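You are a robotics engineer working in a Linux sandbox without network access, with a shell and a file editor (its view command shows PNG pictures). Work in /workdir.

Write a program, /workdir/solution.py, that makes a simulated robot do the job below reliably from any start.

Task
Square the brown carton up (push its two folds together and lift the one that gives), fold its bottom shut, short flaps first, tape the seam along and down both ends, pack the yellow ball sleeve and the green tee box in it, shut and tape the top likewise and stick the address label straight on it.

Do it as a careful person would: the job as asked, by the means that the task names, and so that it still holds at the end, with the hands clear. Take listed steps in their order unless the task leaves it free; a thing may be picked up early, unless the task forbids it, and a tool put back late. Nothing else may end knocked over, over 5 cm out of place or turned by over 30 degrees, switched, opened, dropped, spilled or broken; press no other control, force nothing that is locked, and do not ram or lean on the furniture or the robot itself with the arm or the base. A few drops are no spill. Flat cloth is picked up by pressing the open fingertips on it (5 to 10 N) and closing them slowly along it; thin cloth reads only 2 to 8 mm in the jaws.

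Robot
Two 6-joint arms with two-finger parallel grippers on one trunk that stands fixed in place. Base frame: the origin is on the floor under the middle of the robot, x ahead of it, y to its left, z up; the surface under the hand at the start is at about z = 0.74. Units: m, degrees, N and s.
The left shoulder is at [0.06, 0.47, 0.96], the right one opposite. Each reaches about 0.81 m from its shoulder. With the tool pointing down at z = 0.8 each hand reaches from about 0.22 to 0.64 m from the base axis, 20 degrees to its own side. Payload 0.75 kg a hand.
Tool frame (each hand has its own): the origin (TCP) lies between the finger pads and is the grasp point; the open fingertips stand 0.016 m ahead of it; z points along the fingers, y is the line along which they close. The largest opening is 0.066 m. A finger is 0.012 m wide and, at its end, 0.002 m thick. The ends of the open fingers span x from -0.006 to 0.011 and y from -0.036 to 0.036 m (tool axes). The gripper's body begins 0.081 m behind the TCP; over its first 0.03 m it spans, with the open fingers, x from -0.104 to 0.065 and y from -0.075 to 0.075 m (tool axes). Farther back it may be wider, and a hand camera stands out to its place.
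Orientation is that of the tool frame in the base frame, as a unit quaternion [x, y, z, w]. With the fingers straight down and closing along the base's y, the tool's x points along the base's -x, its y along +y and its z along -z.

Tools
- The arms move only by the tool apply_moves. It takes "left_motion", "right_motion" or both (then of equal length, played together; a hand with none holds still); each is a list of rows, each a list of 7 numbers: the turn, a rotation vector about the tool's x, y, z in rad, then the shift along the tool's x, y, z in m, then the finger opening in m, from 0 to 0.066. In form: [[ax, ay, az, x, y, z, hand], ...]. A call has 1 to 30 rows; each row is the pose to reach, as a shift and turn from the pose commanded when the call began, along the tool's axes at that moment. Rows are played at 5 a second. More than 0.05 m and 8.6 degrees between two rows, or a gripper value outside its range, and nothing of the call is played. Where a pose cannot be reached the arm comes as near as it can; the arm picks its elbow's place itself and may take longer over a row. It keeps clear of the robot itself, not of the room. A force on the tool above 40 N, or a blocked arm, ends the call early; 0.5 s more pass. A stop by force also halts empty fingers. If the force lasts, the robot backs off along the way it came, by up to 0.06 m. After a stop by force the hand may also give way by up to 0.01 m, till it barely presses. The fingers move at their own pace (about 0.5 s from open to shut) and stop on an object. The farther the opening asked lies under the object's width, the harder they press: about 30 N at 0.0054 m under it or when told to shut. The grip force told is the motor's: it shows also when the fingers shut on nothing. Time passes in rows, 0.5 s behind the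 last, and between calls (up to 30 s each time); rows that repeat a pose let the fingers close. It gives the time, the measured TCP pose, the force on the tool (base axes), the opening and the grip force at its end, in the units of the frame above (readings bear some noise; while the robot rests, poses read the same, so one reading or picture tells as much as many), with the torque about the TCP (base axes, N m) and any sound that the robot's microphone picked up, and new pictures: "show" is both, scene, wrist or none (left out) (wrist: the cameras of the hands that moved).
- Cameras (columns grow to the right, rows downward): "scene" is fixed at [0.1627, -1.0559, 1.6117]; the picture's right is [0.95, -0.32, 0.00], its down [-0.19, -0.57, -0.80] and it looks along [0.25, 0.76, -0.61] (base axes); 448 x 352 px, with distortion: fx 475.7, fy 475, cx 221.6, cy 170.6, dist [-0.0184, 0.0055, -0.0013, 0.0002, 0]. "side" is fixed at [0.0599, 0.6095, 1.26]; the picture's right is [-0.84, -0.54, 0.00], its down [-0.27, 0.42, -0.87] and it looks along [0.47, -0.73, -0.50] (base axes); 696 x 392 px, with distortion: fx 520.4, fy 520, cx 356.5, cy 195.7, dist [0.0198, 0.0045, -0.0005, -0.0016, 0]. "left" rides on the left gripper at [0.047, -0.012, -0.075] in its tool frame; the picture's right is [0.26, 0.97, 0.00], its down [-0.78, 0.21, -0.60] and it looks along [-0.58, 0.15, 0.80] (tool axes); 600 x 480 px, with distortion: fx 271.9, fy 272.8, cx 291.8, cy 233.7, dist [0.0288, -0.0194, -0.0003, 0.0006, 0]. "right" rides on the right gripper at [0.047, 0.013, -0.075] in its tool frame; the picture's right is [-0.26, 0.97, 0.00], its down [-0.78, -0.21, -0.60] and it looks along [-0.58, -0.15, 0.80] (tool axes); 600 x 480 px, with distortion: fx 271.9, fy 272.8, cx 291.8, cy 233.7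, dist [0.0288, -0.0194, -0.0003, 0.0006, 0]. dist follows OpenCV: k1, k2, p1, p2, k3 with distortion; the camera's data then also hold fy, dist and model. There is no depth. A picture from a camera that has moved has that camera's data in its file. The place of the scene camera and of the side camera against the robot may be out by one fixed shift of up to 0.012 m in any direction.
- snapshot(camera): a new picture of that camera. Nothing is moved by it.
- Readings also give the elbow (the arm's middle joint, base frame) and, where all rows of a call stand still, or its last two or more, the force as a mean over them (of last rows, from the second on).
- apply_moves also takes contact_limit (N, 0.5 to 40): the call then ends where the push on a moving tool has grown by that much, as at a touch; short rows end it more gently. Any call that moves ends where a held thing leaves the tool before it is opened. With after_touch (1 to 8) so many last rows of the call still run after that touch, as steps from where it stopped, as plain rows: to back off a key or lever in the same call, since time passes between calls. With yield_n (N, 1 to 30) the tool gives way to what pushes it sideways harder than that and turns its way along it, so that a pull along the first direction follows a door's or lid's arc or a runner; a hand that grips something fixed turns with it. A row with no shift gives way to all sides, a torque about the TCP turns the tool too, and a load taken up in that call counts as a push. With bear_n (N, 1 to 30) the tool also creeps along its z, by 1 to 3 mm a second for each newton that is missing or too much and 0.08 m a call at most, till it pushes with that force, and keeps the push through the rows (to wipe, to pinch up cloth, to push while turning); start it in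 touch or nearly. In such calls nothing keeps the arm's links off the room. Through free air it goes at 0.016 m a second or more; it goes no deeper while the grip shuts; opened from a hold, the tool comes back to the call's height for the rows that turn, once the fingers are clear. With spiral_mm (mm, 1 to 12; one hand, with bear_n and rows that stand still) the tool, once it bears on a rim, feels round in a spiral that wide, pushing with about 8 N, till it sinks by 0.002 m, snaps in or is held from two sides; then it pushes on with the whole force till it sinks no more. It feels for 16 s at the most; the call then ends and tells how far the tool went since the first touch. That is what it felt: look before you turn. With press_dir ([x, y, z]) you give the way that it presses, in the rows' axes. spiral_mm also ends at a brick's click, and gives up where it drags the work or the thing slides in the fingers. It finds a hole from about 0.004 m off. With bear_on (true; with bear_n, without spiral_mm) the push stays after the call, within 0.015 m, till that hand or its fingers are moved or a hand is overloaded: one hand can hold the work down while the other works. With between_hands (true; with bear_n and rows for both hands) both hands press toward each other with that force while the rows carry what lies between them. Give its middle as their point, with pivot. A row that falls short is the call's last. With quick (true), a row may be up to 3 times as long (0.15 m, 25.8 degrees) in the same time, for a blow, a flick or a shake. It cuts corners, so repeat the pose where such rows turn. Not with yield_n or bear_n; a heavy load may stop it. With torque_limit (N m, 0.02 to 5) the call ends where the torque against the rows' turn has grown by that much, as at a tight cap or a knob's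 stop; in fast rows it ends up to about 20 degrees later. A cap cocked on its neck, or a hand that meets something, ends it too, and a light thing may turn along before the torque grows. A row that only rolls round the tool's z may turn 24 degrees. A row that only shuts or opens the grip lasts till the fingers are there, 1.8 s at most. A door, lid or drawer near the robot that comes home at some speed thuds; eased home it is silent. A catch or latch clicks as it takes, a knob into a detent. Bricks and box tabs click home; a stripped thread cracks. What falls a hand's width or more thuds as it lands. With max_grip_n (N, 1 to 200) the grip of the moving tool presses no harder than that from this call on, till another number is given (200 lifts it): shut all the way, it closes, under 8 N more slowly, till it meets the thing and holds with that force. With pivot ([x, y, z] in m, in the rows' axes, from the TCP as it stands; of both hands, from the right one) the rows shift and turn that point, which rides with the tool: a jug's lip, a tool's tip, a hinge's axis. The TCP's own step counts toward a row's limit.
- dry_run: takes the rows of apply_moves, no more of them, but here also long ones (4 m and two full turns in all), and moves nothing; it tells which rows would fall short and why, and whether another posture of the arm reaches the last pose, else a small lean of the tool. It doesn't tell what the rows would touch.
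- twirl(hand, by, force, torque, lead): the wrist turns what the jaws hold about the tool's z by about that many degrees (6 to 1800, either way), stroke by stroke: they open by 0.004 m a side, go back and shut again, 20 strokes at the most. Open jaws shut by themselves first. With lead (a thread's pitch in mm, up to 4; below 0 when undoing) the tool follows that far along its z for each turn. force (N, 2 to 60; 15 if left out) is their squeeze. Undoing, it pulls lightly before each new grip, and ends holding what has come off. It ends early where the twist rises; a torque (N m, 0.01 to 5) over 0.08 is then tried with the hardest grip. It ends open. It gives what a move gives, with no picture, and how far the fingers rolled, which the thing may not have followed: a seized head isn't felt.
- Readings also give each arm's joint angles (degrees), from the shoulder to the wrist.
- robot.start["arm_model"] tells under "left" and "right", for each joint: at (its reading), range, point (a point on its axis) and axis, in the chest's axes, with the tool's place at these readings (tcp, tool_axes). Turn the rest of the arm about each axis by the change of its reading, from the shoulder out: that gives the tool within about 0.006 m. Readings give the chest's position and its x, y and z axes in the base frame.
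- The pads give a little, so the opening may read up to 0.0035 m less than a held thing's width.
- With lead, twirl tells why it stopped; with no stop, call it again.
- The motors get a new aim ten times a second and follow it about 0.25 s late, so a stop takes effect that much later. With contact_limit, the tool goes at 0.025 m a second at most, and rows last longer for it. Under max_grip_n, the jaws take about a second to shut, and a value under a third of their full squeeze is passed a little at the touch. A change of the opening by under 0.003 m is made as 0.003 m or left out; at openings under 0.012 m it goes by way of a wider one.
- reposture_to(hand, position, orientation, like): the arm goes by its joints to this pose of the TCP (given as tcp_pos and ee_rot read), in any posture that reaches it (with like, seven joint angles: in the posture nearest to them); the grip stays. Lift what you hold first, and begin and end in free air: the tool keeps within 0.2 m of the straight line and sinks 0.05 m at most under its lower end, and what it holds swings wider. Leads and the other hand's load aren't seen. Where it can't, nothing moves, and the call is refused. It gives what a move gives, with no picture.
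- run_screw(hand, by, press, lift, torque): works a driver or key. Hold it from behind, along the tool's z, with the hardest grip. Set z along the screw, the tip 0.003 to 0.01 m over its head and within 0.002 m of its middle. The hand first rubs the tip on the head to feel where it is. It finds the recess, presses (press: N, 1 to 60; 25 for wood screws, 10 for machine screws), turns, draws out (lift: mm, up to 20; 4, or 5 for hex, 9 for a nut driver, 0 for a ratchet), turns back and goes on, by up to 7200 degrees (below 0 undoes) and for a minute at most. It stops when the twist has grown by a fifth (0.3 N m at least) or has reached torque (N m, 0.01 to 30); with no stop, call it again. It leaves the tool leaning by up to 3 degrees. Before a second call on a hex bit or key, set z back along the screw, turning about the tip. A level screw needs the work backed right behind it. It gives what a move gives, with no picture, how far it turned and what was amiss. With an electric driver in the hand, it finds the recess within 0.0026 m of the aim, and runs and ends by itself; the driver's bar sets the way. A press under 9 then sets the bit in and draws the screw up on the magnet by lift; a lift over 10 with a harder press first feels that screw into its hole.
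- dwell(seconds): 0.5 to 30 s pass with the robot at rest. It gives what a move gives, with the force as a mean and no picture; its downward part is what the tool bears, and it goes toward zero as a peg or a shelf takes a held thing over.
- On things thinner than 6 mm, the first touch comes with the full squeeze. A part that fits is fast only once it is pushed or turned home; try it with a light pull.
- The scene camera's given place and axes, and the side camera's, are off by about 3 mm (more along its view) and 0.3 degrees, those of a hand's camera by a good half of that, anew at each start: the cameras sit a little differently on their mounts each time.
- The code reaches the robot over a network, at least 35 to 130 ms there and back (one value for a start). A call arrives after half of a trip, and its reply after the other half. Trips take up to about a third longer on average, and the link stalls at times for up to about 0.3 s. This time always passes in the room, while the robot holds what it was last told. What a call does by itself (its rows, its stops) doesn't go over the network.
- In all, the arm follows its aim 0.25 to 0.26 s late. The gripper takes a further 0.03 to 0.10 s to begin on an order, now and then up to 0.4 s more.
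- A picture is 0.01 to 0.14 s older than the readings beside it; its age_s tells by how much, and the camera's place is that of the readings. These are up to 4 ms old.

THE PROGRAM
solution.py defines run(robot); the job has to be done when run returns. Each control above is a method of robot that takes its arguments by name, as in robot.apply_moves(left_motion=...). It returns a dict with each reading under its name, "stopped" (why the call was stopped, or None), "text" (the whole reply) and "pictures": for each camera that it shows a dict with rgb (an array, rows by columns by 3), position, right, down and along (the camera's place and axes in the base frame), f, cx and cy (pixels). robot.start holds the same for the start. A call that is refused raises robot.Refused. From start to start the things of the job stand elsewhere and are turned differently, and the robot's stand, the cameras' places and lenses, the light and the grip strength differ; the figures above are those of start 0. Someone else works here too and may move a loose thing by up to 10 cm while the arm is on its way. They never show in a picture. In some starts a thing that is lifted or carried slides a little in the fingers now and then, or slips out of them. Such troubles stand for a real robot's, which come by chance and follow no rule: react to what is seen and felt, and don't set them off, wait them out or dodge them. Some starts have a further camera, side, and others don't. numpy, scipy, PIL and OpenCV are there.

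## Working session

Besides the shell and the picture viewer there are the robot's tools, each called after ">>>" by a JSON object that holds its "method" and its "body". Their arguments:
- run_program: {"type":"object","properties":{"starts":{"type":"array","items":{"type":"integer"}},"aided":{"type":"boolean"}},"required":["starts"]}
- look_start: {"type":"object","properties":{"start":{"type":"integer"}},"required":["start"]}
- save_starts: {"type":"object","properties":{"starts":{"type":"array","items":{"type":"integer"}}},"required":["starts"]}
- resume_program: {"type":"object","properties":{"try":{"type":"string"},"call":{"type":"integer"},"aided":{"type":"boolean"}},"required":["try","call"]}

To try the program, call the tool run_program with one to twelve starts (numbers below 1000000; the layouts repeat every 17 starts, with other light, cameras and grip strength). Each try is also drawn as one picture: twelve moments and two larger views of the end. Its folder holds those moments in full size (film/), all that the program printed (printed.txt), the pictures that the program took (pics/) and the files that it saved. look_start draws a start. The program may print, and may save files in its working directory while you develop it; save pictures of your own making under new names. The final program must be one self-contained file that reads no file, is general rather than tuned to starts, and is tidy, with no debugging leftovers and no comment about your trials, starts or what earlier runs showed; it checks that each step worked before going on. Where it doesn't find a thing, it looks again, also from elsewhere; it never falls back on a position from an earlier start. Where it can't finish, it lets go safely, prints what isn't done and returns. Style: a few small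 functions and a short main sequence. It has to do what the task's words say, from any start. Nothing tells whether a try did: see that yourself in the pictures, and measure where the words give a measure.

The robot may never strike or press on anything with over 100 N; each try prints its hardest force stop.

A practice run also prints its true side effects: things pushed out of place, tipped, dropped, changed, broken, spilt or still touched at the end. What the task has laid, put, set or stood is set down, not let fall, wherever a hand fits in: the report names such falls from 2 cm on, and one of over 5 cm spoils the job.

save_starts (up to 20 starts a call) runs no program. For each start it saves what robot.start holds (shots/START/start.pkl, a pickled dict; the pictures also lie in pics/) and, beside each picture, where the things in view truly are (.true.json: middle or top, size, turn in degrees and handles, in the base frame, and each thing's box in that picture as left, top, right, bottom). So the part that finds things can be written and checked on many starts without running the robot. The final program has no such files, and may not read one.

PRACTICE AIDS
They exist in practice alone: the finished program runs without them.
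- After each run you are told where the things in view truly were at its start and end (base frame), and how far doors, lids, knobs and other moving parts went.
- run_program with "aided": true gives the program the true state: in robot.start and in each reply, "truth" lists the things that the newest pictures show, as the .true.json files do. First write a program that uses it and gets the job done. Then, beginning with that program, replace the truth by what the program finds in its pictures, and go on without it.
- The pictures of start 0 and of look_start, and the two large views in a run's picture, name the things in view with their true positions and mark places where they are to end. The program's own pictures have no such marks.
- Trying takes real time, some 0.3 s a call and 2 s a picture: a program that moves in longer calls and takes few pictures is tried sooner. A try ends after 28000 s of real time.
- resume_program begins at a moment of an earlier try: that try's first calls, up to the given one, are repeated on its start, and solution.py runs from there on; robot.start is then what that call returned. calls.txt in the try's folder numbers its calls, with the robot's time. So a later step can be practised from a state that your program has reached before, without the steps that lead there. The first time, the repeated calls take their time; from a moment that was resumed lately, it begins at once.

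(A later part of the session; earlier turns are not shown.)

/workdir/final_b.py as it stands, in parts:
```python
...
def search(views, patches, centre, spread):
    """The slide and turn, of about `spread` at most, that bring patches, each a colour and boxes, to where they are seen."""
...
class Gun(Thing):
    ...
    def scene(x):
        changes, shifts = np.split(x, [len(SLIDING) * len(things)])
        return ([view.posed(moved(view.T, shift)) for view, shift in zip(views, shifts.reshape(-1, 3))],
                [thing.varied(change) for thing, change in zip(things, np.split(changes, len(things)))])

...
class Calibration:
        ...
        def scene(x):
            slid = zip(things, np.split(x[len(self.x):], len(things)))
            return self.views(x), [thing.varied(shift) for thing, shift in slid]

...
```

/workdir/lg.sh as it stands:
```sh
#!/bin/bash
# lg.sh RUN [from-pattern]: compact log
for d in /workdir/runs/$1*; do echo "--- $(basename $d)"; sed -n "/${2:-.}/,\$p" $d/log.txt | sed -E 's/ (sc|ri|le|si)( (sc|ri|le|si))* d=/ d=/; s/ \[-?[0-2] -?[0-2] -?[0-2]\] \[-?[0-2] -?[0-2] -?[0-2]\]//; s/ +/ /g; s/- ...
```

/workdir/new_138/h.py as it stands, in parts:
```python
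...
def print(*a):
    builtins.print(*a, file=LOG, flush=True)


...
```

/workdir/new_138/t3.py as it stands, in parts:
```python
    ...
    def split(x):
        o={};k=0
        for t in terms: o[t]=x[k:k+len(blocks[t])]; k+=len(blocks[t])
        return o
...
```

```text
Beginning a step anew, as a move ended early (stopped in row 6 (right hand): the held thing left the tool; the commanded pose is now the measured one).
Beginning a step anew, as a move ended early (stopped in row 22 (right hand): the held thing left the tool; the commanded pose is now the measured one).

start 154: the program ran to its end; ended at 1563 s after 1244 calls; force stops 0; side effects: none; picture: runs/140_start154/film.png
truly, at the start (base frame, m): brown carton middle [0.398, -0.217, 0.742], turned -58.0 degrees; yellow ball sleeve middle [0.407, 0.009, 0.763], turned 156.0 degrees; brown carton inside top [0.36, -0.241, 0.818], turned -58.0 degrees; green tee box middle [0.398, 0.155, 0.755], turned 121.0 degrees; address label middle [0.556, 0.024, 0.815], turned -75.0 degrees; brown carton left wall middle [0.382, -0.192, 0.748], turned to 2.0 degrees (shut 90.0, open 0.0); brown carton back wall middle [0.478, -0.344, 0.751], turned to 178.0 degrees (shut 90.0, open 0.0); brown carton left bottom flap middle [0.31, -0.237, 0.748], turned to 0.0 degrees (shut 90.0, open 0.0); brown carton front bottom flap middle [0.323, -0.265, 0.742], turned to 0.0 degrees (shut 90.0, open 0.0); brown carton back bottom flap middle [0.403, -0.391, 0.751], turned to 0.0 degrees (shut 90.0, open 0.0); brown carton left top flap middle [0.453, -0.146, 0.748], turned to 0.0 degrees (shut 90.0, open 0.0); brown carton front top flap middle [0.473, -0.17, 0.742], turned to 0.0 degrees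 (shut 90.0, open 0.0); brown carton back top flap middle [0.553, -0.296, 0.751], turned to 0.0 degrees (shut 90.0, open 0.0); brown carton right bottom flap middle [0.422, -0.415, 0.744], turned to -0.0 degrees (shut 90.0, open 0.0); red tape gun middle [0.435, -0.581, 0.769], turned 14.0 degrees; label feeder middle [0.59, 0.033, 0.777], turned -75.0 degrees
truly, at the end (base frame, m): brown carton middle [0.463, -0.076, 0.792], turned -87.0 degrees; address label middle [0.346, -0.082, 0.845], turned 3.0 degrees; brown carton left top flap middle [0.382, -0.012, 0.838], turned to 91.0 degrees (shut 90.0, open 0.0); brown carton right top flap middle [0.39, -0.149, 0.839], turned to 90.0 degrees (shut 90.0, open 0.0); brown carton left wall middle [0.38, 0.026, 0.792], turned to 90.0 degrees (shut 90.0, open 0.0); brown carton back top flap middle [0.347, -0.082, 0.843], turned to 90.3 degrees (shut 90.0, open 0.0); brown carton right wall middle [0.392, -0.187, 0.792], turned to 90.0 degrees (shut 90.0, open 0.0); brown carton front top flap middle [0.425, -0.078, 0.843], turned to 90.2 degrees (shut 90.0, open 0.0); brown carton back wall middle [0.309, -0.084, 0.792], turned to 90.0 degrees (shut 90.0, open 0.0); label feeder middle [0.59, 0.033, 0.777], turned -75.0 degrees
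truly, parts that move: brown carton left wall turns from 90 (shut) to 0 (open) degrees: 2 at the start, 2 to 134.4 on the way, 90 at the end; brown carton back wall turns from 90 (shut) to 0 (open) degrees: 178 at the start, 45.6 to 178 on the way, 90 at the end; brown carton left bottom flap turns from 90 (shut) to 0 (open) degrees: 0 at the start, -2.6 to 100.1 on the way, 89.7 at the end; brown carton front bottom flap turns from 90 (shut) to 0 (open) degrees: 0 at the start, -1.3 to 90.3 on the way, 89.9 at the end; brown carton back bottom flap turns from 90 (shut) to 0 (open) degrees: 0 at the start, -3.1 to 90.3 on the way, 89.9 at the end; brown carton left top flap turns from 90 (shut) to 0 (open) degrees: 0 at the start, 0 to 172 on the way, 91 at the end; brown carton front top flap turns from 90 (shut) to 0 (open) degrees: 0 at the start, -5.1 to 90.3 on the way, 90.2 at the end; brown carton back top flap turns from 90 (shut) to 0 (open) degrees: 0 at the start, -1.8 to 90.3 on the way, 90.3 at the end
Beginning a step anew, as a move ended early (stopped in row 6 (right hand): the held thing left the tool; the commanded pose is now the measured one).

start 158: the program ran to its end; ended at 1683 s after 1329 calls; force stops 0; side effects: none; picture: runs/140_start158/film.png
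truly, at the start (base frame, m): brown carton middle [0.482, -0.173, 0.742], turned -90.0 degrees; yellow ball sleeve middle [0.285, 0.143, 0.763], turned -111.0 degrees; brown carton inside top [0.437, -0.173, 0.818], turned -90.0 degrees; green tee box middle [0.378, 0.068, 0.755], turned 93.0 degrees; address label middle [0.489, 0.018, 0.815], turned -87.0 degrees; label feeder middle [0.524, 0.019, 0.777], turned -87.0 degrees; brown carton back bottom flap middle [0.394, -0.324, 0.751], turned to 0.0 degrees (shut 90.0, open 0.0); brown carton front bottom flap middle [0.393, -0.174, 0.742], turned to 0.0 degrees (shut 90.0, open 0.0); brown carton left bottom flap middle [0.397, -0.143, 0.748], turned to 0.0 degrees (shut 90.0, open 0.0); brown carton right bottom flap middle [0.398, -0.354, 0.744], turned to -0.0 degrees (shut 90.0, open 0.0); brown carton back wall middle [0.483, -0.323, 0.751], turned to 178.0 degrees (shut 90.0, open 0.0); brown carton left wall middle [0.482, -0.143, 0.748], turned to 2.0 degrees (shut 90.0, open 0.0); brown carton right wall middle [0.483, -0.353, 0.744], turned to 2.0 degrees (shut 90.0, open 0.0); brown carton back top flap middle [0.572, -0.322, 0.751], turned to 0.0 degrees (shut 90.0, open 0.0); brown carton left top flap middle [0.567, -0.142, 0.748], turned to 0.0 degrees (shut 90.0, open 0.0); brown carton front top flap middle [0.571, -0.172, 0.742], turned to 0.0 degrees (shut 90.0, open 0.0)
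truly, at the end (base frame, m): brown carton middle [0.45, -0.139, 0.792], turned -90.0 degrees; address label middle [0.331, -0.14, 0.845], turned -179.0 degrees; brown carton right top flap middle [0.374, -0.208, 0.839], turned to 90.0 degrees (shut 90.0, open 0.0); brown carton left top flap middle [0.373, -0.07, 0.836], turned to 95.2 degrees (shut 90.0, open 0.0); brown carton back top flap middle [0.335, -0.139, 0.843], turned to 90.3 degrees (shut 90.0, open 0.0); brown carton right wall middle [0.374, -0.246, 0.792], turned to 89.9 degrees (shut 90.0, open 0.0); brown carton left wall middle [0.373, -0.032, 0.792], turned to 89.9 degrees (shut 90.0, open 0.0); brown carton front top flap middle [0.412, -0.139, 0.843], turned to 90.2 degrees (shut 90.0, open 0.0); brown carton back wall middle [0.296, -0.139, 0.792], turned to 90.1 degrees (shut 90.0, open 0.0); label feeder middle [0.524, 0.02, 0.777], turned -88.0 degrees
truly, parts that move: brown carton back bottom flap turns from 90 (shut) to 0 (open) degrees: 0 at the start, -1.7 to 90.3 on the way, 90 at the end; brown carton front bottom flap turns from 90 (shut) to 0 (open) degrees: 0 at the start, 0 to 90.3 on the way, 89.9 at the end; brown carton left bottom flap turns from 90 (shut) to 0 (open) degrees: 0 at the start, -1.4 to 100.1 on the way, 89.7 at the end; brown carton right bottom flap turns from 90 (shut) to 0 (open) degrees: -0 at the start, -0.6 to 172 on the way, 89.7 at the end; brown carton back wall turns from 90 (shut) to 0 (open) degrees: 178 at the start, 45 to 178 on the way, 90.1 at the end; brown carton left wall turns from 90 (shut) to 0 (open) degrees: 2 at the start, 2 to 135 on the way, 89.9 at the end; brown carton right wall turns from 90 (shut) to 0 (open) degrees: 2 at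 the start, 2 to 135 on the way, 89.9 at the end; brown carton back top flap turns from 90 (shut) to 0 (open) degrees: 0 at the start, -7 to 90.3 on the way, 90.3 at the end
Beginning a step anew, as the left arm was stopped on its way.
Beginning a step anew, as the carton does not slide into place.

start 159: the program ran to its end; ended at 1858 s after 1629 calls; force stops 0; side effects: none; picture: runs/140_start159/film.png
truly, at the start (base frame, m): brown carton middle [0.478, -0.213, 0.742], turned -112.0 degrees; yellow ball sleeve middle [0.314, 0.039, 0.763], turned -45.0 degrees; brown carton inside top [0.437, -0.196, 0.818], turned -112.0 degrees; green tee box middle [0.459, 0.028, 0.755], turned 68.0 degrees; address label middle [0.562, -0.001, 0.815], turned -99.0 degrees; brown carton back wall middle [0.422, -0.352, 0.751], turned to 178.0 degrees (shut 90.0, open 0.0); brown carton back top flap middle [0.504, -0.385, 0.751], turned to 0.0 degrees (shut 90.0, open 0.0); brown carton back bottom flap middle [0.339, -0.318, 0.751], turned to 0.0 degrees (shut 90.0, open 0.0); brown carton right bottom flap middle [0.332, -0.348, 0.744], turned to -0.0 degrees (shut 90.0, open 0.0); brown carton front top flap middle [0.56, -0.246, 0.742], turned to 0.0 degrees (shut 90.0, open 0.0); brown carton left top flap middle [0.568, -0.217, 0.748], turned to 0.0 degrees (shut 90.0, open 0.0); brown carton left wall middle [0.489, -0.185, 0.748], turned to 2.0 degrees (shut 90.0, open 0.0); brown carton front bottom flap middle [0.396, -0.179, 0.742], turned to 0.0 degrees (shut 90.0, open 0.0); brown carton left bottom flap middle [0.41, -0.153, 0.748], turned to 0.0 degrees (shut 90.0, open 0.0); red tape gun middle [0.467, -0.665, 0.769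], turned 38.0 degrees; leaflet middle [0.782, -0.433, 0.873], turned -95.0 degrees
truly, at the end (base frame, m): brown carton middle [0.404, -0.132, 0.742], turned -101.0 degrees; yellow ball sleeve middle [0.491, 0.314, 0.763], turned 0.0 degrees; brown carton inside top [0.36, -0.123, 0.819], turned -101.0 degrees; green tee box middle [0.522, 0.225, 0.755], turned 179.0 degrees; address label middle [0.562, 0.003, 0.815], turned -101.0 degrees; brown carton back wall middle [0.376, -0.279, 0.751], turned to 178.0 degrees (shut 90.0, open 0.0); brown carton left bottom flap middle [0.326, -0.086, 0.748], turned to 0.4 degrees (shut 90.0, open 0.0); brown carton back top flap middle [0.463, -0.296, 0.751], turned to 0.0 degrees (shut 90.0, open 0.0); brown carton front bottom flap middle [0.316, -0.115, 0.742], turned to -0.0 degrees (shut 90.0, open 0.0); brown carton back bottom flap middle [0.288, -0.262, 0.751], turned to 0.0 degrees (shut 90.0, open 0.0); brown carton left wall middle [0.409, -0.102, 0.748], turned to 2.0 degrees (shut 90.0, open 0.0); brown carton front top flap middle [0.491, -0.148, 0.742], turned to -0.0 degrees (shut 90.0, open 0.0); brown carton left top flap middle [0.493, -0.118, 0.748], turned to 0.4 degrees (shut 90.0, open 0.0); label feeder middle [0.597, -0.004, 0.777], turned -101.0 degrees; red tape gun middle [0.467, -0.665, 0.769], turned 38.0 degrees; leaflet middle [0.782, -0.433, 0.873], turned -95.0 degrees
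truly, parts that move: brown carton back wall turns from 90 (shut) to 0 (open) degrees: 178 at the start, 178 to 178 on the way, 178 at the end; brown carton back top flap turns from 90 (shut) to 0 (open) degrees: 0 at the start, 0 to 0 on the way, 0 at the end; brown carton back bottom flap turns from 90 (shut) to 0 (open) degrees: 0 at the start, 0 to 0 on the way, 0 at the end; brown carton right bottom flap turns from 90 (shut) to 0 (open) degrees: -0 at the start, -0 to -0 on the way, 0 at the end; brown carton front top flap turns from 90 (shut) to 0 (open) degrees: 0 at the start, -0.1 to 0.2 on the way, -0 at the end; brown carton left top flap turns from 90 (shut) to 0 (open) degrees: 0 at the start, -0.1 to 0.4 on the way, 0.4 at the end; brown carton left wall turns from 90 (shut) to 0 (open) degrees: 2 at the start, 2 to 2 on the way, 2 at the end; brown carton front bottom flap turns from 90 (shut) to 0 (open) degrees: 0 at the start, -0.1 to 0 on the way, -0 at the end
Beginning a step anew, as the carton does not slide into place.
Beginning a step anew, as the carton does not slide into place.
Beginning a step anew, as the carton does not slide into place.
Beginning a step anew, as the carton does not slide into place.
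Beginning a step anew, as the carton does not slide into place.
Beginning a step anew, as the carton does not slide into place.
Stopped: the carton does not slide into place. Not done: square the carton, stand it up, shut its bottom, tape its bottom, turn it over, pack it, shut its top, tape its top, stick the label on.
```

```bash
cd /workdir; cmp solution.py final_b.py && echo same; ls runs/140_start159 runs/140_start159/film | head -30; wc -l runs/140_start159/calls.txt; ls runs/140_start159/pics | wc -l; sed -n '/^def square/,/^def stand_up/p;/^def plan_places/,$p;/^def clear_bench/,/^def /p' new/e_steps.py
```

```text
same
runs/140_start159:
calls.txt
film
film.png
pics
printed.txt
solution.py

runs/140_start159/film:
00_0s.png
01_1064s.png
02_1335s.png
03_1462s.png
04_1543s.png
05_1598s.png
06_1681s.png
07_1731s.png
08_1774s.png
09_1800s.png
10_1831s.png
11_1858s.png
1628 runs/140_start159/calls.txt
1412
def square(rig, carton):
    carton.spread = SLIDING if carton.skew < 10 else RACKING
    if carton.skew < 10:
        slide(rig, carton, rig.squaring_place, rig.right)
    elif awkward(rig, carton):
        carry(rig, carton, carton.placed(moved(rig.squaring_place, 0.02 * X), skew=2.0).skewed(carton.skew).T)
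    push_folds(rig, carton)
    overbend(rig, carton)
    rig.locate(carton)
    if carton.skew < 65:
        raise Failed("the carton fell flat again")


def stand_up(rig, carton):
def plan_places(rig):
    """Choose where the carton is folded and taped, stood up, squared, and packed, and what room all that takes."""
    fixed = rig.furniture[1:] + rig.feeder.boxes() + rig.gun.boxes()
    rig.gun_place = rig.gun.T
    places = [pose(p, rot(Z, a) @ axes(-X, x=Y)) for a in range(-20, 41, 10)
              for p in grid(np.arange(0.32, 0.52, 0.02), np.arange(-0.32, -0.09, 0.025))]
    with supposing(rig, things=[rig.feeder, rig.gun]):
        rig.bench = best_place(rig, fixed, turning_room, np.array([0.41, -0.04]), (2, 4), partial(flipping_cost, rig))
        rig.standing_place = moved(rig.bench, -0.04 * Y)
        rig.squaring_place = min(places, key=partial(squaring_cost, rig))
    rig.packing_place = best_place(rig, fixed, carton_room, np.array([rig.bench[0, 3], 0.03]), (2, 12))
    flat = rig.carton.placed(rig.squaring_place)
    rig.work_room = (turning_room(rig.bench) + carton_room(rig.packing_place) + sum(squaring_room(rig, flat), [])
                     + carried(rig.bench, [block([0, -0.06, 0], [0.32, 0.06, 0.1])])
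                     + carried(flat.T @ flat.wall(2), [block([-0.25, 0, -0.06], [0, 0.1, 0.06])]))


def clear_bench(rig, _):
def clear_bench(rig, _):
    plan_places(rig)
    plan_places(rig)
    for thing in sorted((rig.sleeve, rig.tees), key=partial(effort, rig.left)):
    for thing in sorted((rig.sleeve, rig.tees), key=partial(effort, rig.left)):
        attempt(park, rig, thing)
        attempt(park, rig, thing)
    rig.left.watch(rig.carton)
    rig.left.watch(rig.carton)
```

View /workdir/runs/140_start159/film.png

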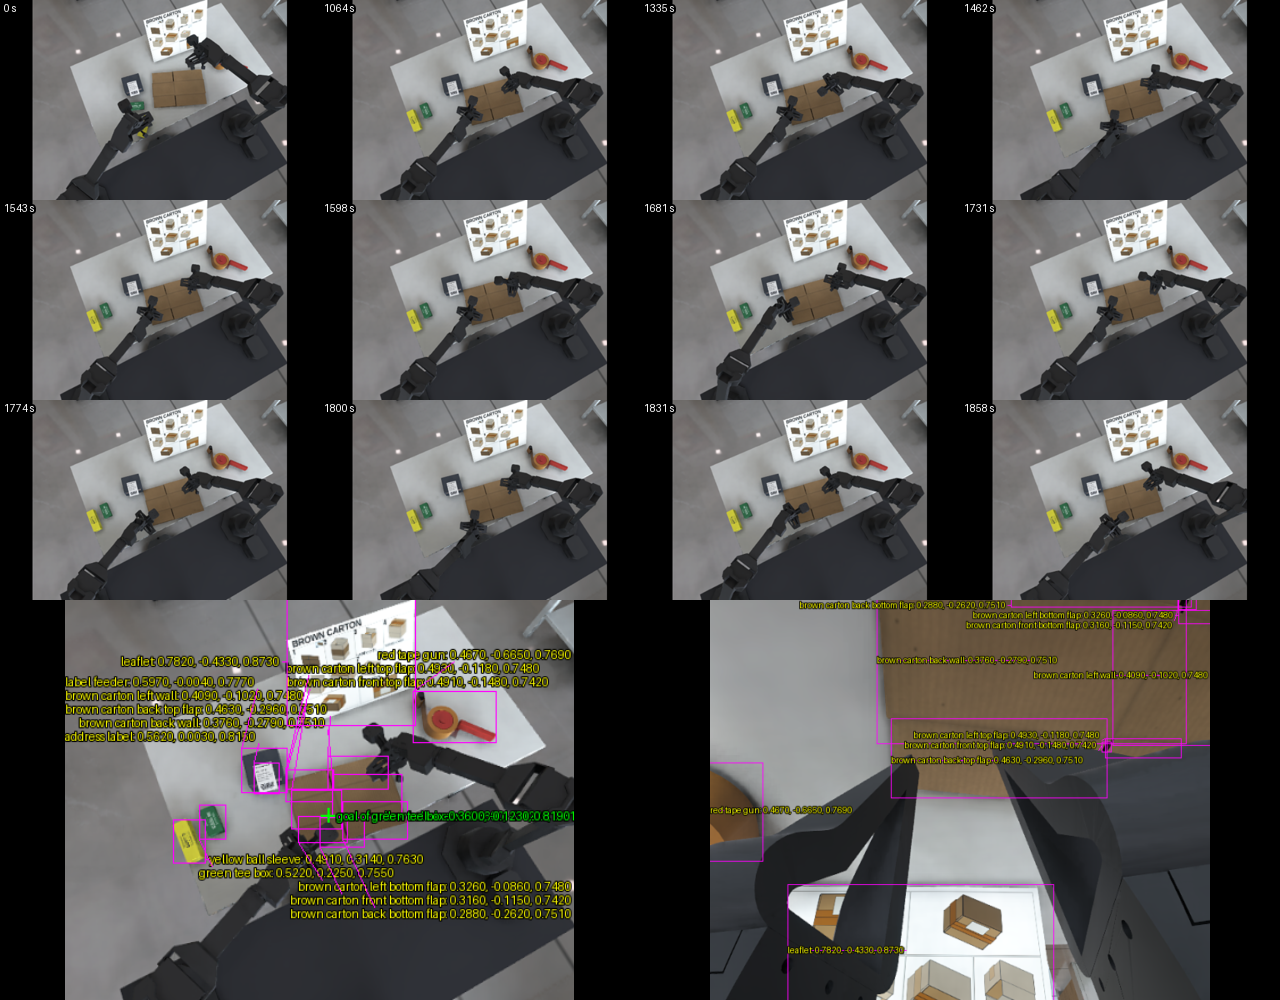

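```bash
cd /workdir; python3 - <<'E'
from PIL import Image, ImageDraw
import glob
S=[144,145,146,147,148,149,150,151,153,154,158]
W,H=400,320
out=Image.new('RGB',(W*4,H*3))
for i,s in enumerate(S):
    f=sorted(glob.glob(f'runs/140_start{s}/pics/*right.png'),key=lambda p:int(p.split('/')[-1].split('_')[0]))[-1]
    im=Image.open(f).convert('RGB'); ImageDraw.Draw(im).text((5,5),str(s),fill=(255,255,0))
    out.paste(im.resize((W,H)),(i%4*W,i//4*H))
out.save('v/a.png')
E
sed -n '/^def squaring_room/,/^def plan_places/p' new/e_steps.py; sed -n '/^def label_carton/,/^def /p' new/e_steps.py
```

```text
def squaring_room(rig, flat):
    """What the flat carton sweeps on its way to where it lies, and what it sweeps as it is squared there."""
    way = [pose(blend(rig.carton.T, flat.T, drawn)[:3, 3], blend(rig.carton.T, flat.T, swung_by)[:3, :3])
           for drawn, swung_by in ((0.3, 0), (0.6, 0.3), (1, 0.5))]
    return ([box for T in way for box in flat.placed(T).boxes()],
            [box for skew in (flat.skew, 90, 135) for box in flat.skewed(skew).boxes()])


def squaring_cost(rig, place):
    flat, fixed = rig.carton.placed(place, skew=2.0), rig.furniture[1:] + rig.boxes()
    cost = sum(lacking(gap(boxes, fixed), 0.02) for boxes in squaring_room(rig, flat))
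    cost += lacking(min(at(place, [x, 0, 0.04])[0] for x in (-0.2, 0.2)) - rig.near_edge, 0.02)
    cost += angle(place, rig.carton.T) / 100 + distance(place, rig.bench)
    cost += sum(lacking(LONGEST_LEVER - lever(flat, side), 0.04) for side in SIDES)
    for arm, skew, path, options in (
            (rig.left, 45, lambda k: [at_low_fold(flat, 0.012, 0, 0, k)], [(-1,), (1,)]),
            (rig.left, 90, lambda: [on_upper_wall(flat, 90, "left")], [()]),
            (rig.right, 90, lambda: [at_high_fold(flat, skew, 0.012) for skew in (0, 45, 90)], [()]),
            (rig.right, 135, lambda: [on_upper_wall(flat, skew, "right") for skew in (80, 135)], [()]),
            (rig.right, 80, partial(carrying, flat.skewed(80), rig.standing_place), CARRYING[:10])):
        if cost > 4:
            return np.inf
        cost += arm.choose(path, options, boxes=fixed + flat.skewed(skew).boxes(), margin=0.02)[0]
    return cost


def plan_places(rig):
def label_carton(rig, carton):
    (arm, grip, aside), place = plan_label(rig, carton, rig.feeder), carton.T
    attempt(slide, rig, carton, aside, arm.other)
    arm.other.watch(carton)
    label = attempt(peel, rig, rig.feeder, arm, grip)
    attempt(slide, rig, carton, place, arm.other, arms=[arm.other])
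    arm.other.watch(carton)
    attempt(lay, rig, carton, arm, grip, arms=[arm.other])
    press_on(rig, label, arm.other)
    rig.locate(label, carton)
    if abs(label.T[:3, 0] @ carton.T[:3, 1]) > np.sin(np.radians(8)):
        raise Failed("the label lies askew")


# ---------------------------------------------------------------- where to work

def turning_room(place):
```

View /workdir/v/a.png

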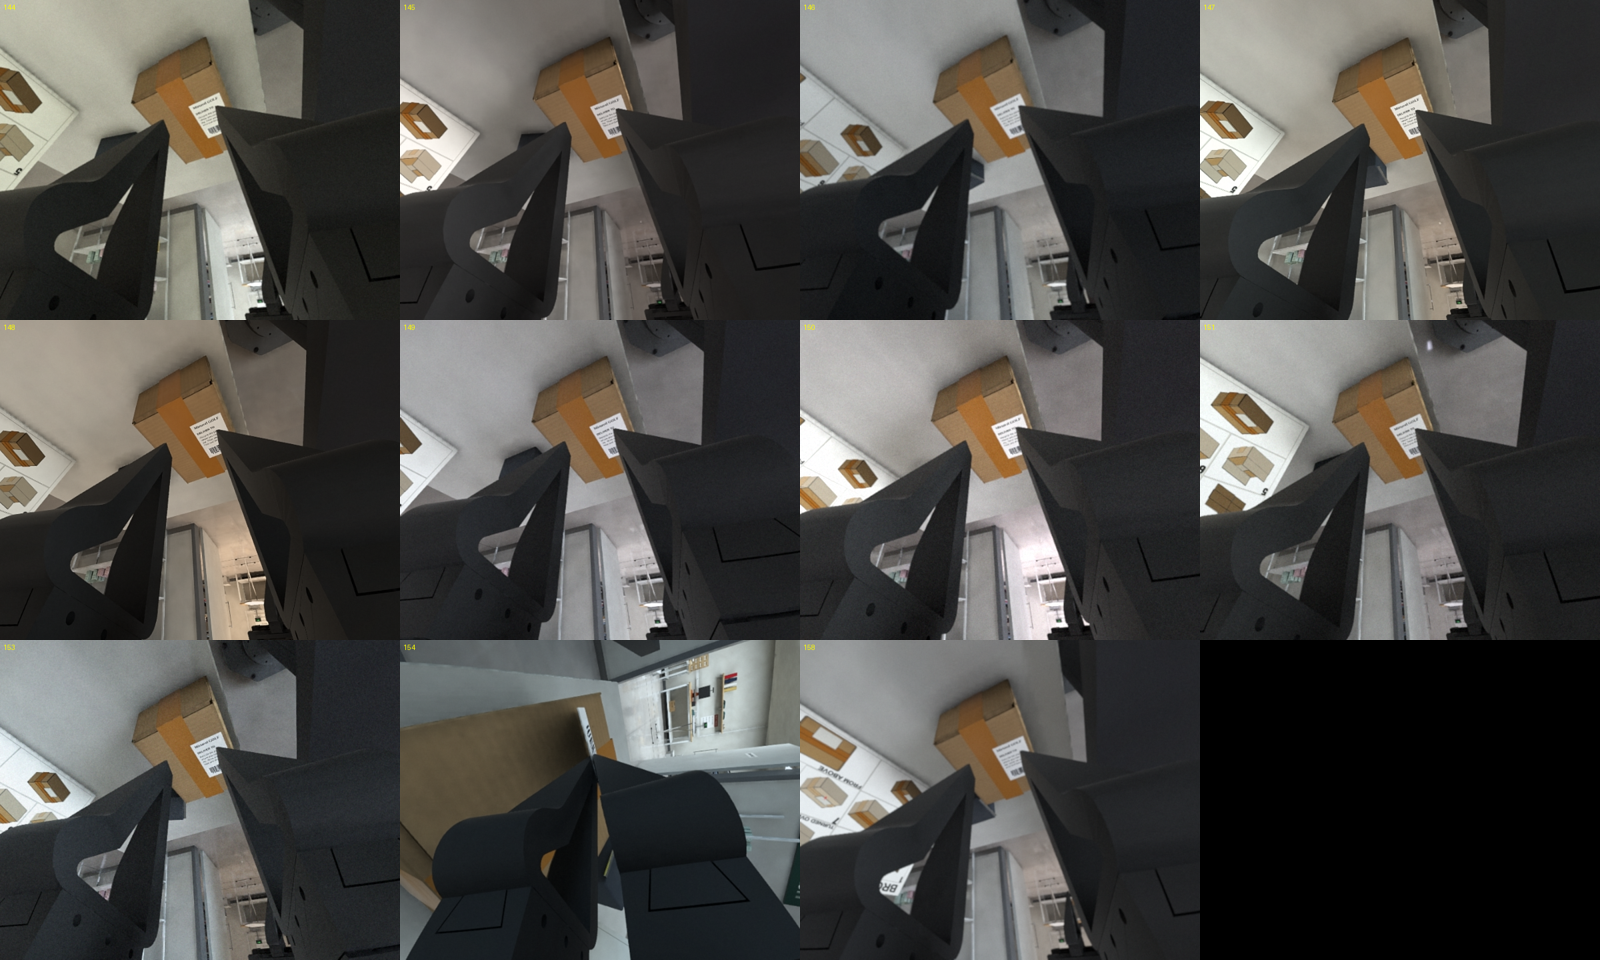

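```bash
cd /workdir; sed -n '1500,1540p' runs/140_start159/calls.txt | cut -c1-260; ls runs/140_start159/pics | sort -n | awk 'NR%24==0' | tr '\n' ' '; for r in 138_start142 134_start125; do ./lg.sh $r | grep -n "slide\|drag" | head -24; done
```

```text
1500 1722.9 s snapshot
1501 1723.0 s snapshot
1502 1723.2 s snapshot
1503 1725.6 s reposture_to
1504 1726.7 s dwell
1505 1726.8 s snapshot
1506 1727.0 s snapshot
1507 1727.1 s snapshot
1508 1727.2 s snapshot
1509 1728.8 s apply_moves
1510 1730.0 s reposture_to
1511 1731.1 s dwell
1512 1731.2 s snapshot
1513 1731.3 s snapshot
1514 1731.5 s snapshot
1515 1731.6 s snapshot
1516 1733.2 s apply_moves
1517 1736.4 s apply_moves
1518 1739.8 s apply_moves
1519 1741.7 s apply_moves
1520 1743.9 s apply_moves
1521 1746.1 s apply_moves
1522 1747.2 s dwell
1523 1747.6 s snapshot
1524 1747.7 s snapshot
1525 1747.8 s snapshot
1526 1747.9 s snapshot
1527 1750.8 s reposture_to
1528 1752.3 s reposture_to
1529 1753.4 s dwell
1530 1753.5 s snapshot
1531 1753.6 s snapshot
1532 1753.7 s snapshot
1533 1753.9 s snapshot
1534 1755.4 s apply_moves
1535 1757.1 s reposture_to
1536 1758.2 s dwell
1537 1758.3 s snapshot
1538 1758.5 s snapshot
1539 1758.6 s snapshot
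1540 1758.7 s snapshot
038_left.png 101_right.png 151_scene.png 189_side.png 217_side.png 243_side.png 270_side.png 297_scene.png 322_scene.png 347_left.png 379_side.png 411_scene.png 436_scene.png 461_scene.png 486_right.png 511_right.png 537_side.png 562_side.png 592_side.png 622_side.png 648_side.png 673_side.png 698_side.png 725_side.png 752_scene.png 778_right.png 809_left.png 837_left.png 861_left.png 888_left.png 913_left.png 940_right.png 965_right.png 991_right.png 1023_left.png 1052_left.png 1076_left.png 1102_left.png 1128_left.png 1154_left.png 1184_scene.png 1210_scene.png 1241_left.png 1270_left.png 1295_side.png 1323_right.png 1348_right.png 1372_side.png 1397_side.png 1422_side.png 1452_side.png 1481_side.png 1508_scene.png 1533_scene.png 1558_scene.png 1582_scene.png 1606_scene.png 1631_scene.png 27: #159 see slide/drag 0.96 d=7 [447 -284] 68 sk 2 err [-3 -1 0] 0 w2
28: r slide/drag cost 0.14 (0 0 0 -45) [ 24 26 100 5 53 68]
29: #162 press r slide/drag [0 0 2] [-2. -1. 10.]
30: #169 see square/slide 0.94 d=67 [394 -232] 58 sk 2 err [-3 -2 0] 0 w2
31: #176 see slide/drag 0.93 d=1 [394 -232] 58 sk 2 err [-3 -2 0] 0 w2
32: r slide/drag cost 0.14 (0 0 0 -45) [ 34 23 105 5 51 78]
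33: #178 press r slide/drag [0 0 0] [-2. -2. 12.]
34: #185 see square/slide 0.92 d=32 [377 -215] 57 sk 2 err [-4 -2 0] 0 w2
35: #193 see slide/drag 0.97 d=1 [378 -215] 57 sk 2 err [-3 -2 0] 0 w2
36: l slide/drag cost 1.46 (0.14 0.03 30 -45) [ 60 52 57 -14 40 16]
37: #202 see slide/drag 0.95 d=2 [378 -214] 57 sk 2 err [-3 -1 0] 0 w2
38: r slide/drag cost 0.09 (0.14 0.03 0 45) [ 23 6 132 5 40 -22]
39: #204 press l slide/drag [0 0 0] [-6. 8. 13.]
40: #205 press r slide/drag [0 0 -1] [-1. -1. 13.]
41: #213 see square/slide 0.98 d=68 [375 -206] 77 sk 2 err [-5 -3 0] 0 w2
42: #219 see slide/drag 0.93 d=2 [376 -205] 77 sk 2 err [-4 -2 0] 0 w2
43: l slide/drag cost 0.68 (0.14 0.03 30 -45) [ 63 44 74 -20 33 24]
44: #226 see slide/drag 0.9 d=1 [376 -206] 77 sk 2 err [-4 -3 0] 0 w2
45: r slide/drag cost 0.05 (0.14 0.03 0 45) [ 20 12 123 5 44 -26]
46: #229 press l slide/drag [0 0 2] [-2. 4. 6.]
47: #231 press r slide/drag [0 0 -2] [-4. -2. 16.]
48: #239 see square/slide 0.95 d=64 [376 -208] 79 sk 2 err [-4 -1 0] 0 w2
49: #246 see slide/drag 0.94 d=1 [377 -208] 79 sk 2 err [-3 -1 0] 0 w2
50: l slide/drag cost 0.74 (0.14 0.08 15 -90) [ 62 46 65 5 55 -37]
27: #161 see slide/drag 0.97 d=6 [447 -283] 68 sk 2 err [-3 -1 0] 0 w2
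28: r slide/drag cost 0.14 (0 0 0 -45) [ 24 26 100 5 53 68]
29: #163 press r slide/drag [0 0 1] [-5. -3. 16.]
30: #170 see square/slide 0.95 d=75 [397 -233] 57 sk 2 err [-3 0 0] 0 w2
31: #177 see slide/drag 0.94 d=1 [396 -234] 57 sk 2 err [-3 -1 0] 0 w2
32: r slide/drag cost 0.14 (0 0 0 -45) [ 34 23 104 5 51 78]
33: #179 press r slide/drag [0 0 0] [-4. -4. 14.]
34: #186 see square/slide 0.91 d=12 [370 -199] 57 sk 2 err [-3 -1 0] 0 w2
35: #193 see slide/drag 0.94 d=1 [370 -200] 57 sk 2 err [-3 -2 0] 0 w2
36: l slide/drag cost 0.93 (0.14 0.03 30 -45) [ 59 49 65 -15 36 16]
37: #201 see slide/drag 0.92 d=0 [370 -200] 57 sk 2 err [-3 -2 0] 0 w2
38: r slide/drag cost 0.11 (0.14 0.03 0 -45) [ 26 6 132 5 40 70]
39: #203 press l slide/drag [0 0 1] [-3. 9. 14.]
40: #204 press r slide/drag [0 0 -1] [-4. -3. 16.]
41: #211 see square/slide 0.99 d=64 [372 -203] 77 sk 2 err [-4 -2 0] 0 w2
42: #218 see slide/drag 0.97 d=1 [372 -203] 77 sk 2 err [-4 -2 0] 0 w2
43: l slide/drag cost 0.66 (0.14 0.03 30 -90) [ 55 46 70 22 41 -56]
44: #225 see slide/drag 0.97 d=1 [372 -203] 77 sk 2 err [-4 -2 0] 0 w2
45: r slide/drag cost 0.02 (0.14 0.03 0 -45) [ 20 12 123 5 43 64]
46: #227 press l slide/drag [0 0 0] [-4. 8. 14.]
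47: #228 press r slide/drag [0 0 -1] [-3. -1. 16.]
48: #236 see square/slide 0.94 d=19 [367 -201] 87 sk 2 err [-4 -2 0] 0 w2
259:== 34 slide #1163 t=1516 cpu=208
260: #1173 see slide/drag 0.96 d=2 [383 -96] 89 sk 90 err [-5 1 2] 0 w90 t 93 90 90 90
```

```bash
cd /workdir; python3 - <<'E'
from PIL import Image, ImageDraw
import glob
fs=sorted(glob.glob('runs/140_start159/pics/*scene.png'),key=lambda p:int(p.split('/')[-1].split('_')[0]))
n=[int(p.split('/')[-1].split('_')[0]) for p in fs]
print(n[:60])
sel=[f for f,k in zip(fs,n) if 150<k<440][:48:2]
W,H=260,220
out=Image.new('RGB',(W*6,H*4))
for i,f in enumerate(sel):
    im=Image.open(f).convert('RGB').crop((130,100,330,270)).resize((W,H)); ImageDraw.Draw(im).text((5,5),f.split('/')[-1],fill=(255,255,0))
    out.paste(im,(i%6*W,i//6*H))
out.save('v/a.png')
E
grep -h "slide/drag cost\|see .*/slide " runs/13[48]_start*/log.txt | wc -l; sed -n 1,12p runs/138_start142/log.txt | cut -c1-250
```

```text
[0, 121, 144, 151, 177, 186, 194, 202, 214, 221, 228, 240, 246, 254, 267, 273, 280, 291, 297, 304, 315, 322, 328, 340, 345, 352, 364, 376, 385, 394, 404, 411, 418, 430, 436, 443, 454, 461, 468, 480, 485, 492, 504, 510, 518, 530, 535, 542, 553, 559, 567, 578, 589, 598, 607, 619, 625, 633, 645, 651]
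218
edges 0.246 0.349 clutter ['[643 -621 743 886 -204 1020]'] [0.05, 0.92, 0.11, 0.92, 0.14, 0.9, 0.24, 0.81, 0.12, 0.96, 0.11, 0.98, 0.15, 0.95, 0.02, 0.97]
   carton [446 -285 746] 69 err [-5 -1 -0] 1 w2
   ball sleeve [309 37 763] -45 err [-5 -2 0] 0 tilt 0
   tee box [455 26 755] 68 err [-4 -2 0] 0 tilt 0
   label feeder [557 -4 815] -9 err [-5 -3 0] -0 tilt 
   tape gun [462 -666 769] 38 err [-4 -0 0] 0 tilt 0
== 1 clear the bench #108 t=154 cpu=46
== 2 park ball sleeve #109 t=185 cpu=78
  #114 see park/pick ball sleeve 1.0 sc le si d=1 [0 0 -0] [0 0 0] [310 37] -45  err [-4 -2 0] 0 tilt 0
  l park/pick cost 0.07 (0 0 0 0.02) [61 37 78 -4 64 12]
  #117 grasp l park/pick w=45.1 f=16
  l park/put_down cost 0.04 () [22 25 88 -4 65 17]
```

View /workdir/v/a.png

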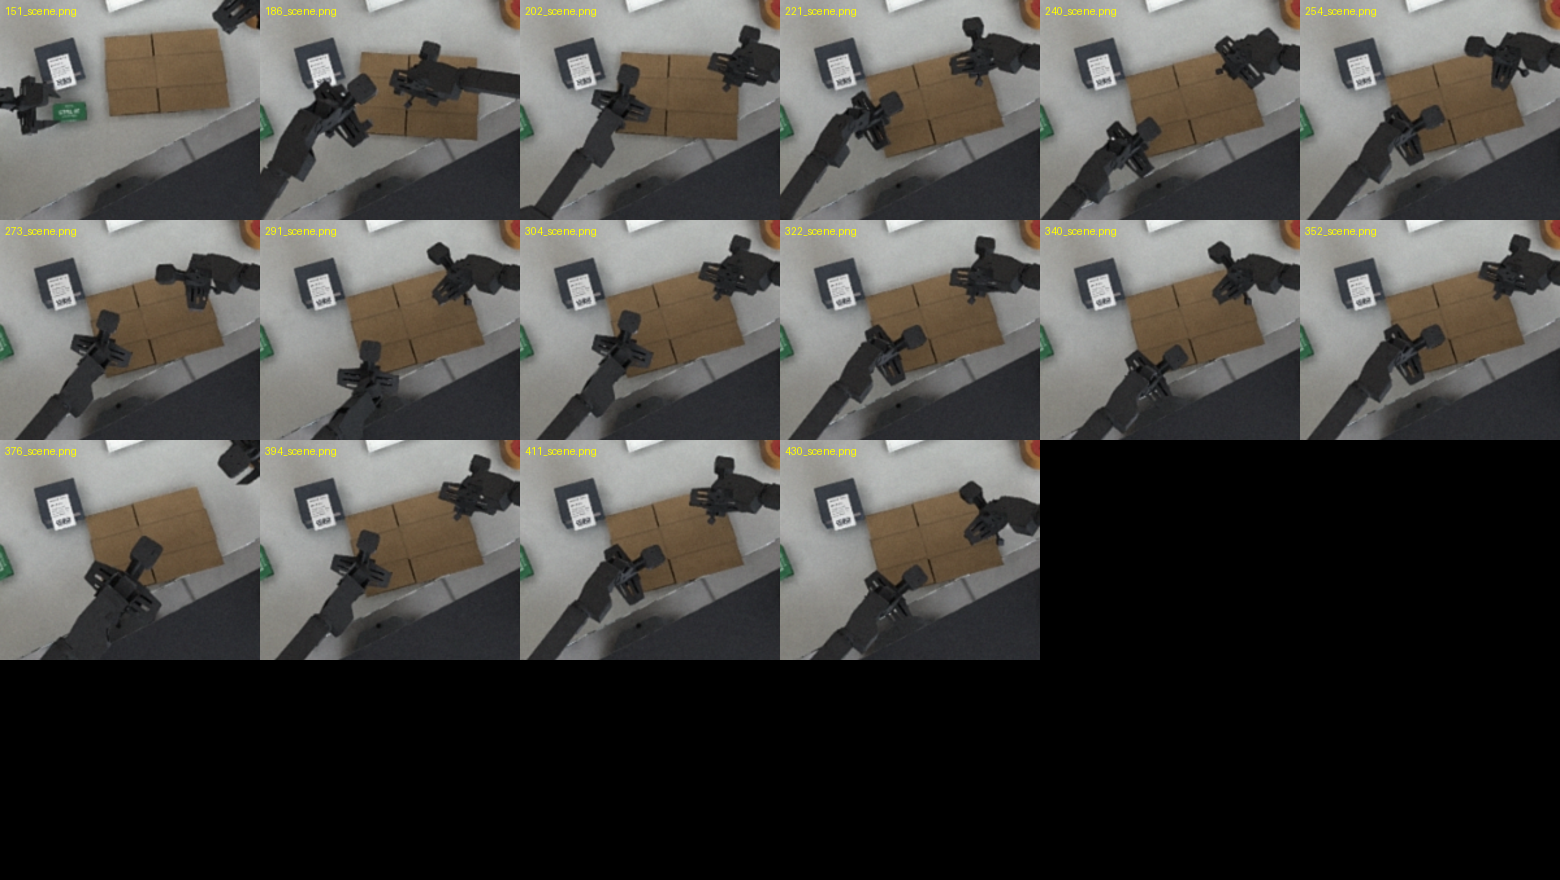

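```bash
cd /workdir; python3 - <<'E'
import glob,re
for f in sorted(glob.glob('runs/1[23][0-9]_start*/log.txt')):
    L=open(f).read().split('\n'); l=r=None; before=None; pl=pr=''
    for s in L:
        s=re.sub(r' +',' ',s)
        m=re.search(r'see slide/drag carton.*\[ ?(\d+) +(-?\d+)\] (-?\d+) sk (\d+)',s)
        if m: before=m.groups()
        m=re.search(r' l slide/drag cost \S+ \((.*?)\)',s)
        if m: l=m.group(1)
        m=re.search(r' r slide/drag cost \S+ \((.*?)\)',s)
        if m: r=m.group(1)
        m=re.search(r'press (.) slide/drag (\[.*?\]) (\[.*\])',s)
        if m:
            if m.group(1)=='l': pl=m.group(3).split()[-1]
            else: pr=m.group(3).split()[-1]
        m=re.search(r'see square/slide carton.* d=(\d+).*\[ ?(\d+) +(-?\d+)\] (-?\d+) sk',s)
        if m:
            if l: print(f[5:17].replace('_start','/').split('/l')[0], 'L',l[5:],'R',r[5:],'|',*before[:3],'->',*m.groups()[1:],'d',m.group(1),pl[:-2],pr[:-2])
            l=r=None
E
```

```text
134/121 L 0.08 15 -45 R  0.03 0 45 | 436 -175 74 -> 422 -95 90 d 3 12 12
134/123 L 0.08 30 -45 R  -0.03 0 -45 | 427 -218 57 -> 406 -121 83 d 2 13 18
134/123 L 0.08 0 -45 R  -0.03 0 -45 | 407 -121 83 -> 400 -93 91 d 4 12 16
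134/124 L 0.03 30 -90 R  -0.03 0 135 | 364 -217 87 -> 374 -229 94 d 40 12 18
134/124 L 0.03 30 -90 R  -0.03 0 45 | 374 -230 94 -> 375 -230 95 d 36 12 20
134/124 L 0.03 30 -90 R  -0.03 0 0 | 362 -223 91 -> 368 -231 95 d 33 10 18
134/125 L 0.03 30 -45 R  -0.03 0 -45 | 370 -200 57 -> 372 -203 77 d 64 14 16
134/125 L 0.03 30 -90 R  -0.03 0 -45 | 372 -203 77 -> 367 -201 87 d 19 14 16
134/126 L 0.08 15 -45 R  -0.03 0 0 | 423 -174 66 -> 383 -171 80 d 4 3 11
134/127 L 0.08 30 -45 R  -0.03 0 45 | 427 -243 109 -> 428 -150 103 d 9 11 13
134/128 L -0.03 30 -45 R  0.03 0 -45 | 485 -214 136 -> 435 -149 114 d 26 10 14
134/128 L 0.03 15 -45 R  -0.03 0 45 | 435 -148 115 -> 397 -109 103 d 24 13 11
134/133 L 0.08 30 -45 R  -0.03 0 0 | 479 -207 70 -> 427 -130 78 d 8 14 17
134/134 L -0.03 15 -45 R  -0.03 0 -45 | 426 -123 96 -> 424 -123 89 d 8 13 17
134/135 L 0.08 30 -90 R  -0.03 0 135 | 421 -228 125 -> 407 -132 107 d 4 12 12
134/135 L 0.08 0 -45 R  -0.03 0 45 | 408 -133 106 -> 402 -92 99 d 6 16 14
134/136 L 0.03 30 -45 R  -0.03 0 -45 | 479 -232 103 -> 421 -178 96 d 23 9 13
138/137 L 0.08 15 -90 R  -0.03 0 45 | 419 -188 116 -> 404 -120 101 d 6 11 12
138/138 L 0.08 15 -45 R  -0.03 0 0 | 436 -176 75 -> 422 -94 90 d 2 14 14
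138/140 L 0.08 30 -45 R  -0.03 0 0 | 427 -219 57 -> 408 -125 82 d 8 9 12
138/140 L 0.08 0 -45 R  -0.03 0 45 | 408 -126 82 -> 400 -95 91 d 5 14 13
138/141 L 0.03 30 -90 R  -0.03 0 -90 | 369 -219 86 -> 373 -226 93 d 40 9 12
138/141 L 0.03 30 -90 R  -0.03 0 45 | 372 -227 93 -> 374 -231 95 d 36 10 16
138/141 L 0.03 30 -90 R  -0.03 0 -45 | 365 -223 91 -> 367 -227 93 d 36 11 13
138/141 L -0.03 30 -45 R  -0.03 0 0 | 368 -228 93 -> 369 -232 96 d 31 12 18
138/142 L 0.03 30 -45 R  -0.03 0 45 | 378 -214 57 -> 375 -206 77 d 68 13 13
138/142 L 0.03 30 -45 R  -0.03 0 45 | 376 -206 77 -> 376 -208 79 d 64 6 16
138/142 L 0.08 15 -90 R  -0.03 0 45 | 377 -207 79 -> 371 -203 85 d 31 14 15
138/143 L 0.08 15 -45 R  -0.03 0 45 | 423 -177 66 -> 382 -94 91 d 6 15 12
138/152 L 0.08 30 -90 R  -0.03 0 45 | 422 -225 126 -> 408 -126 106 d 5 9 15
```

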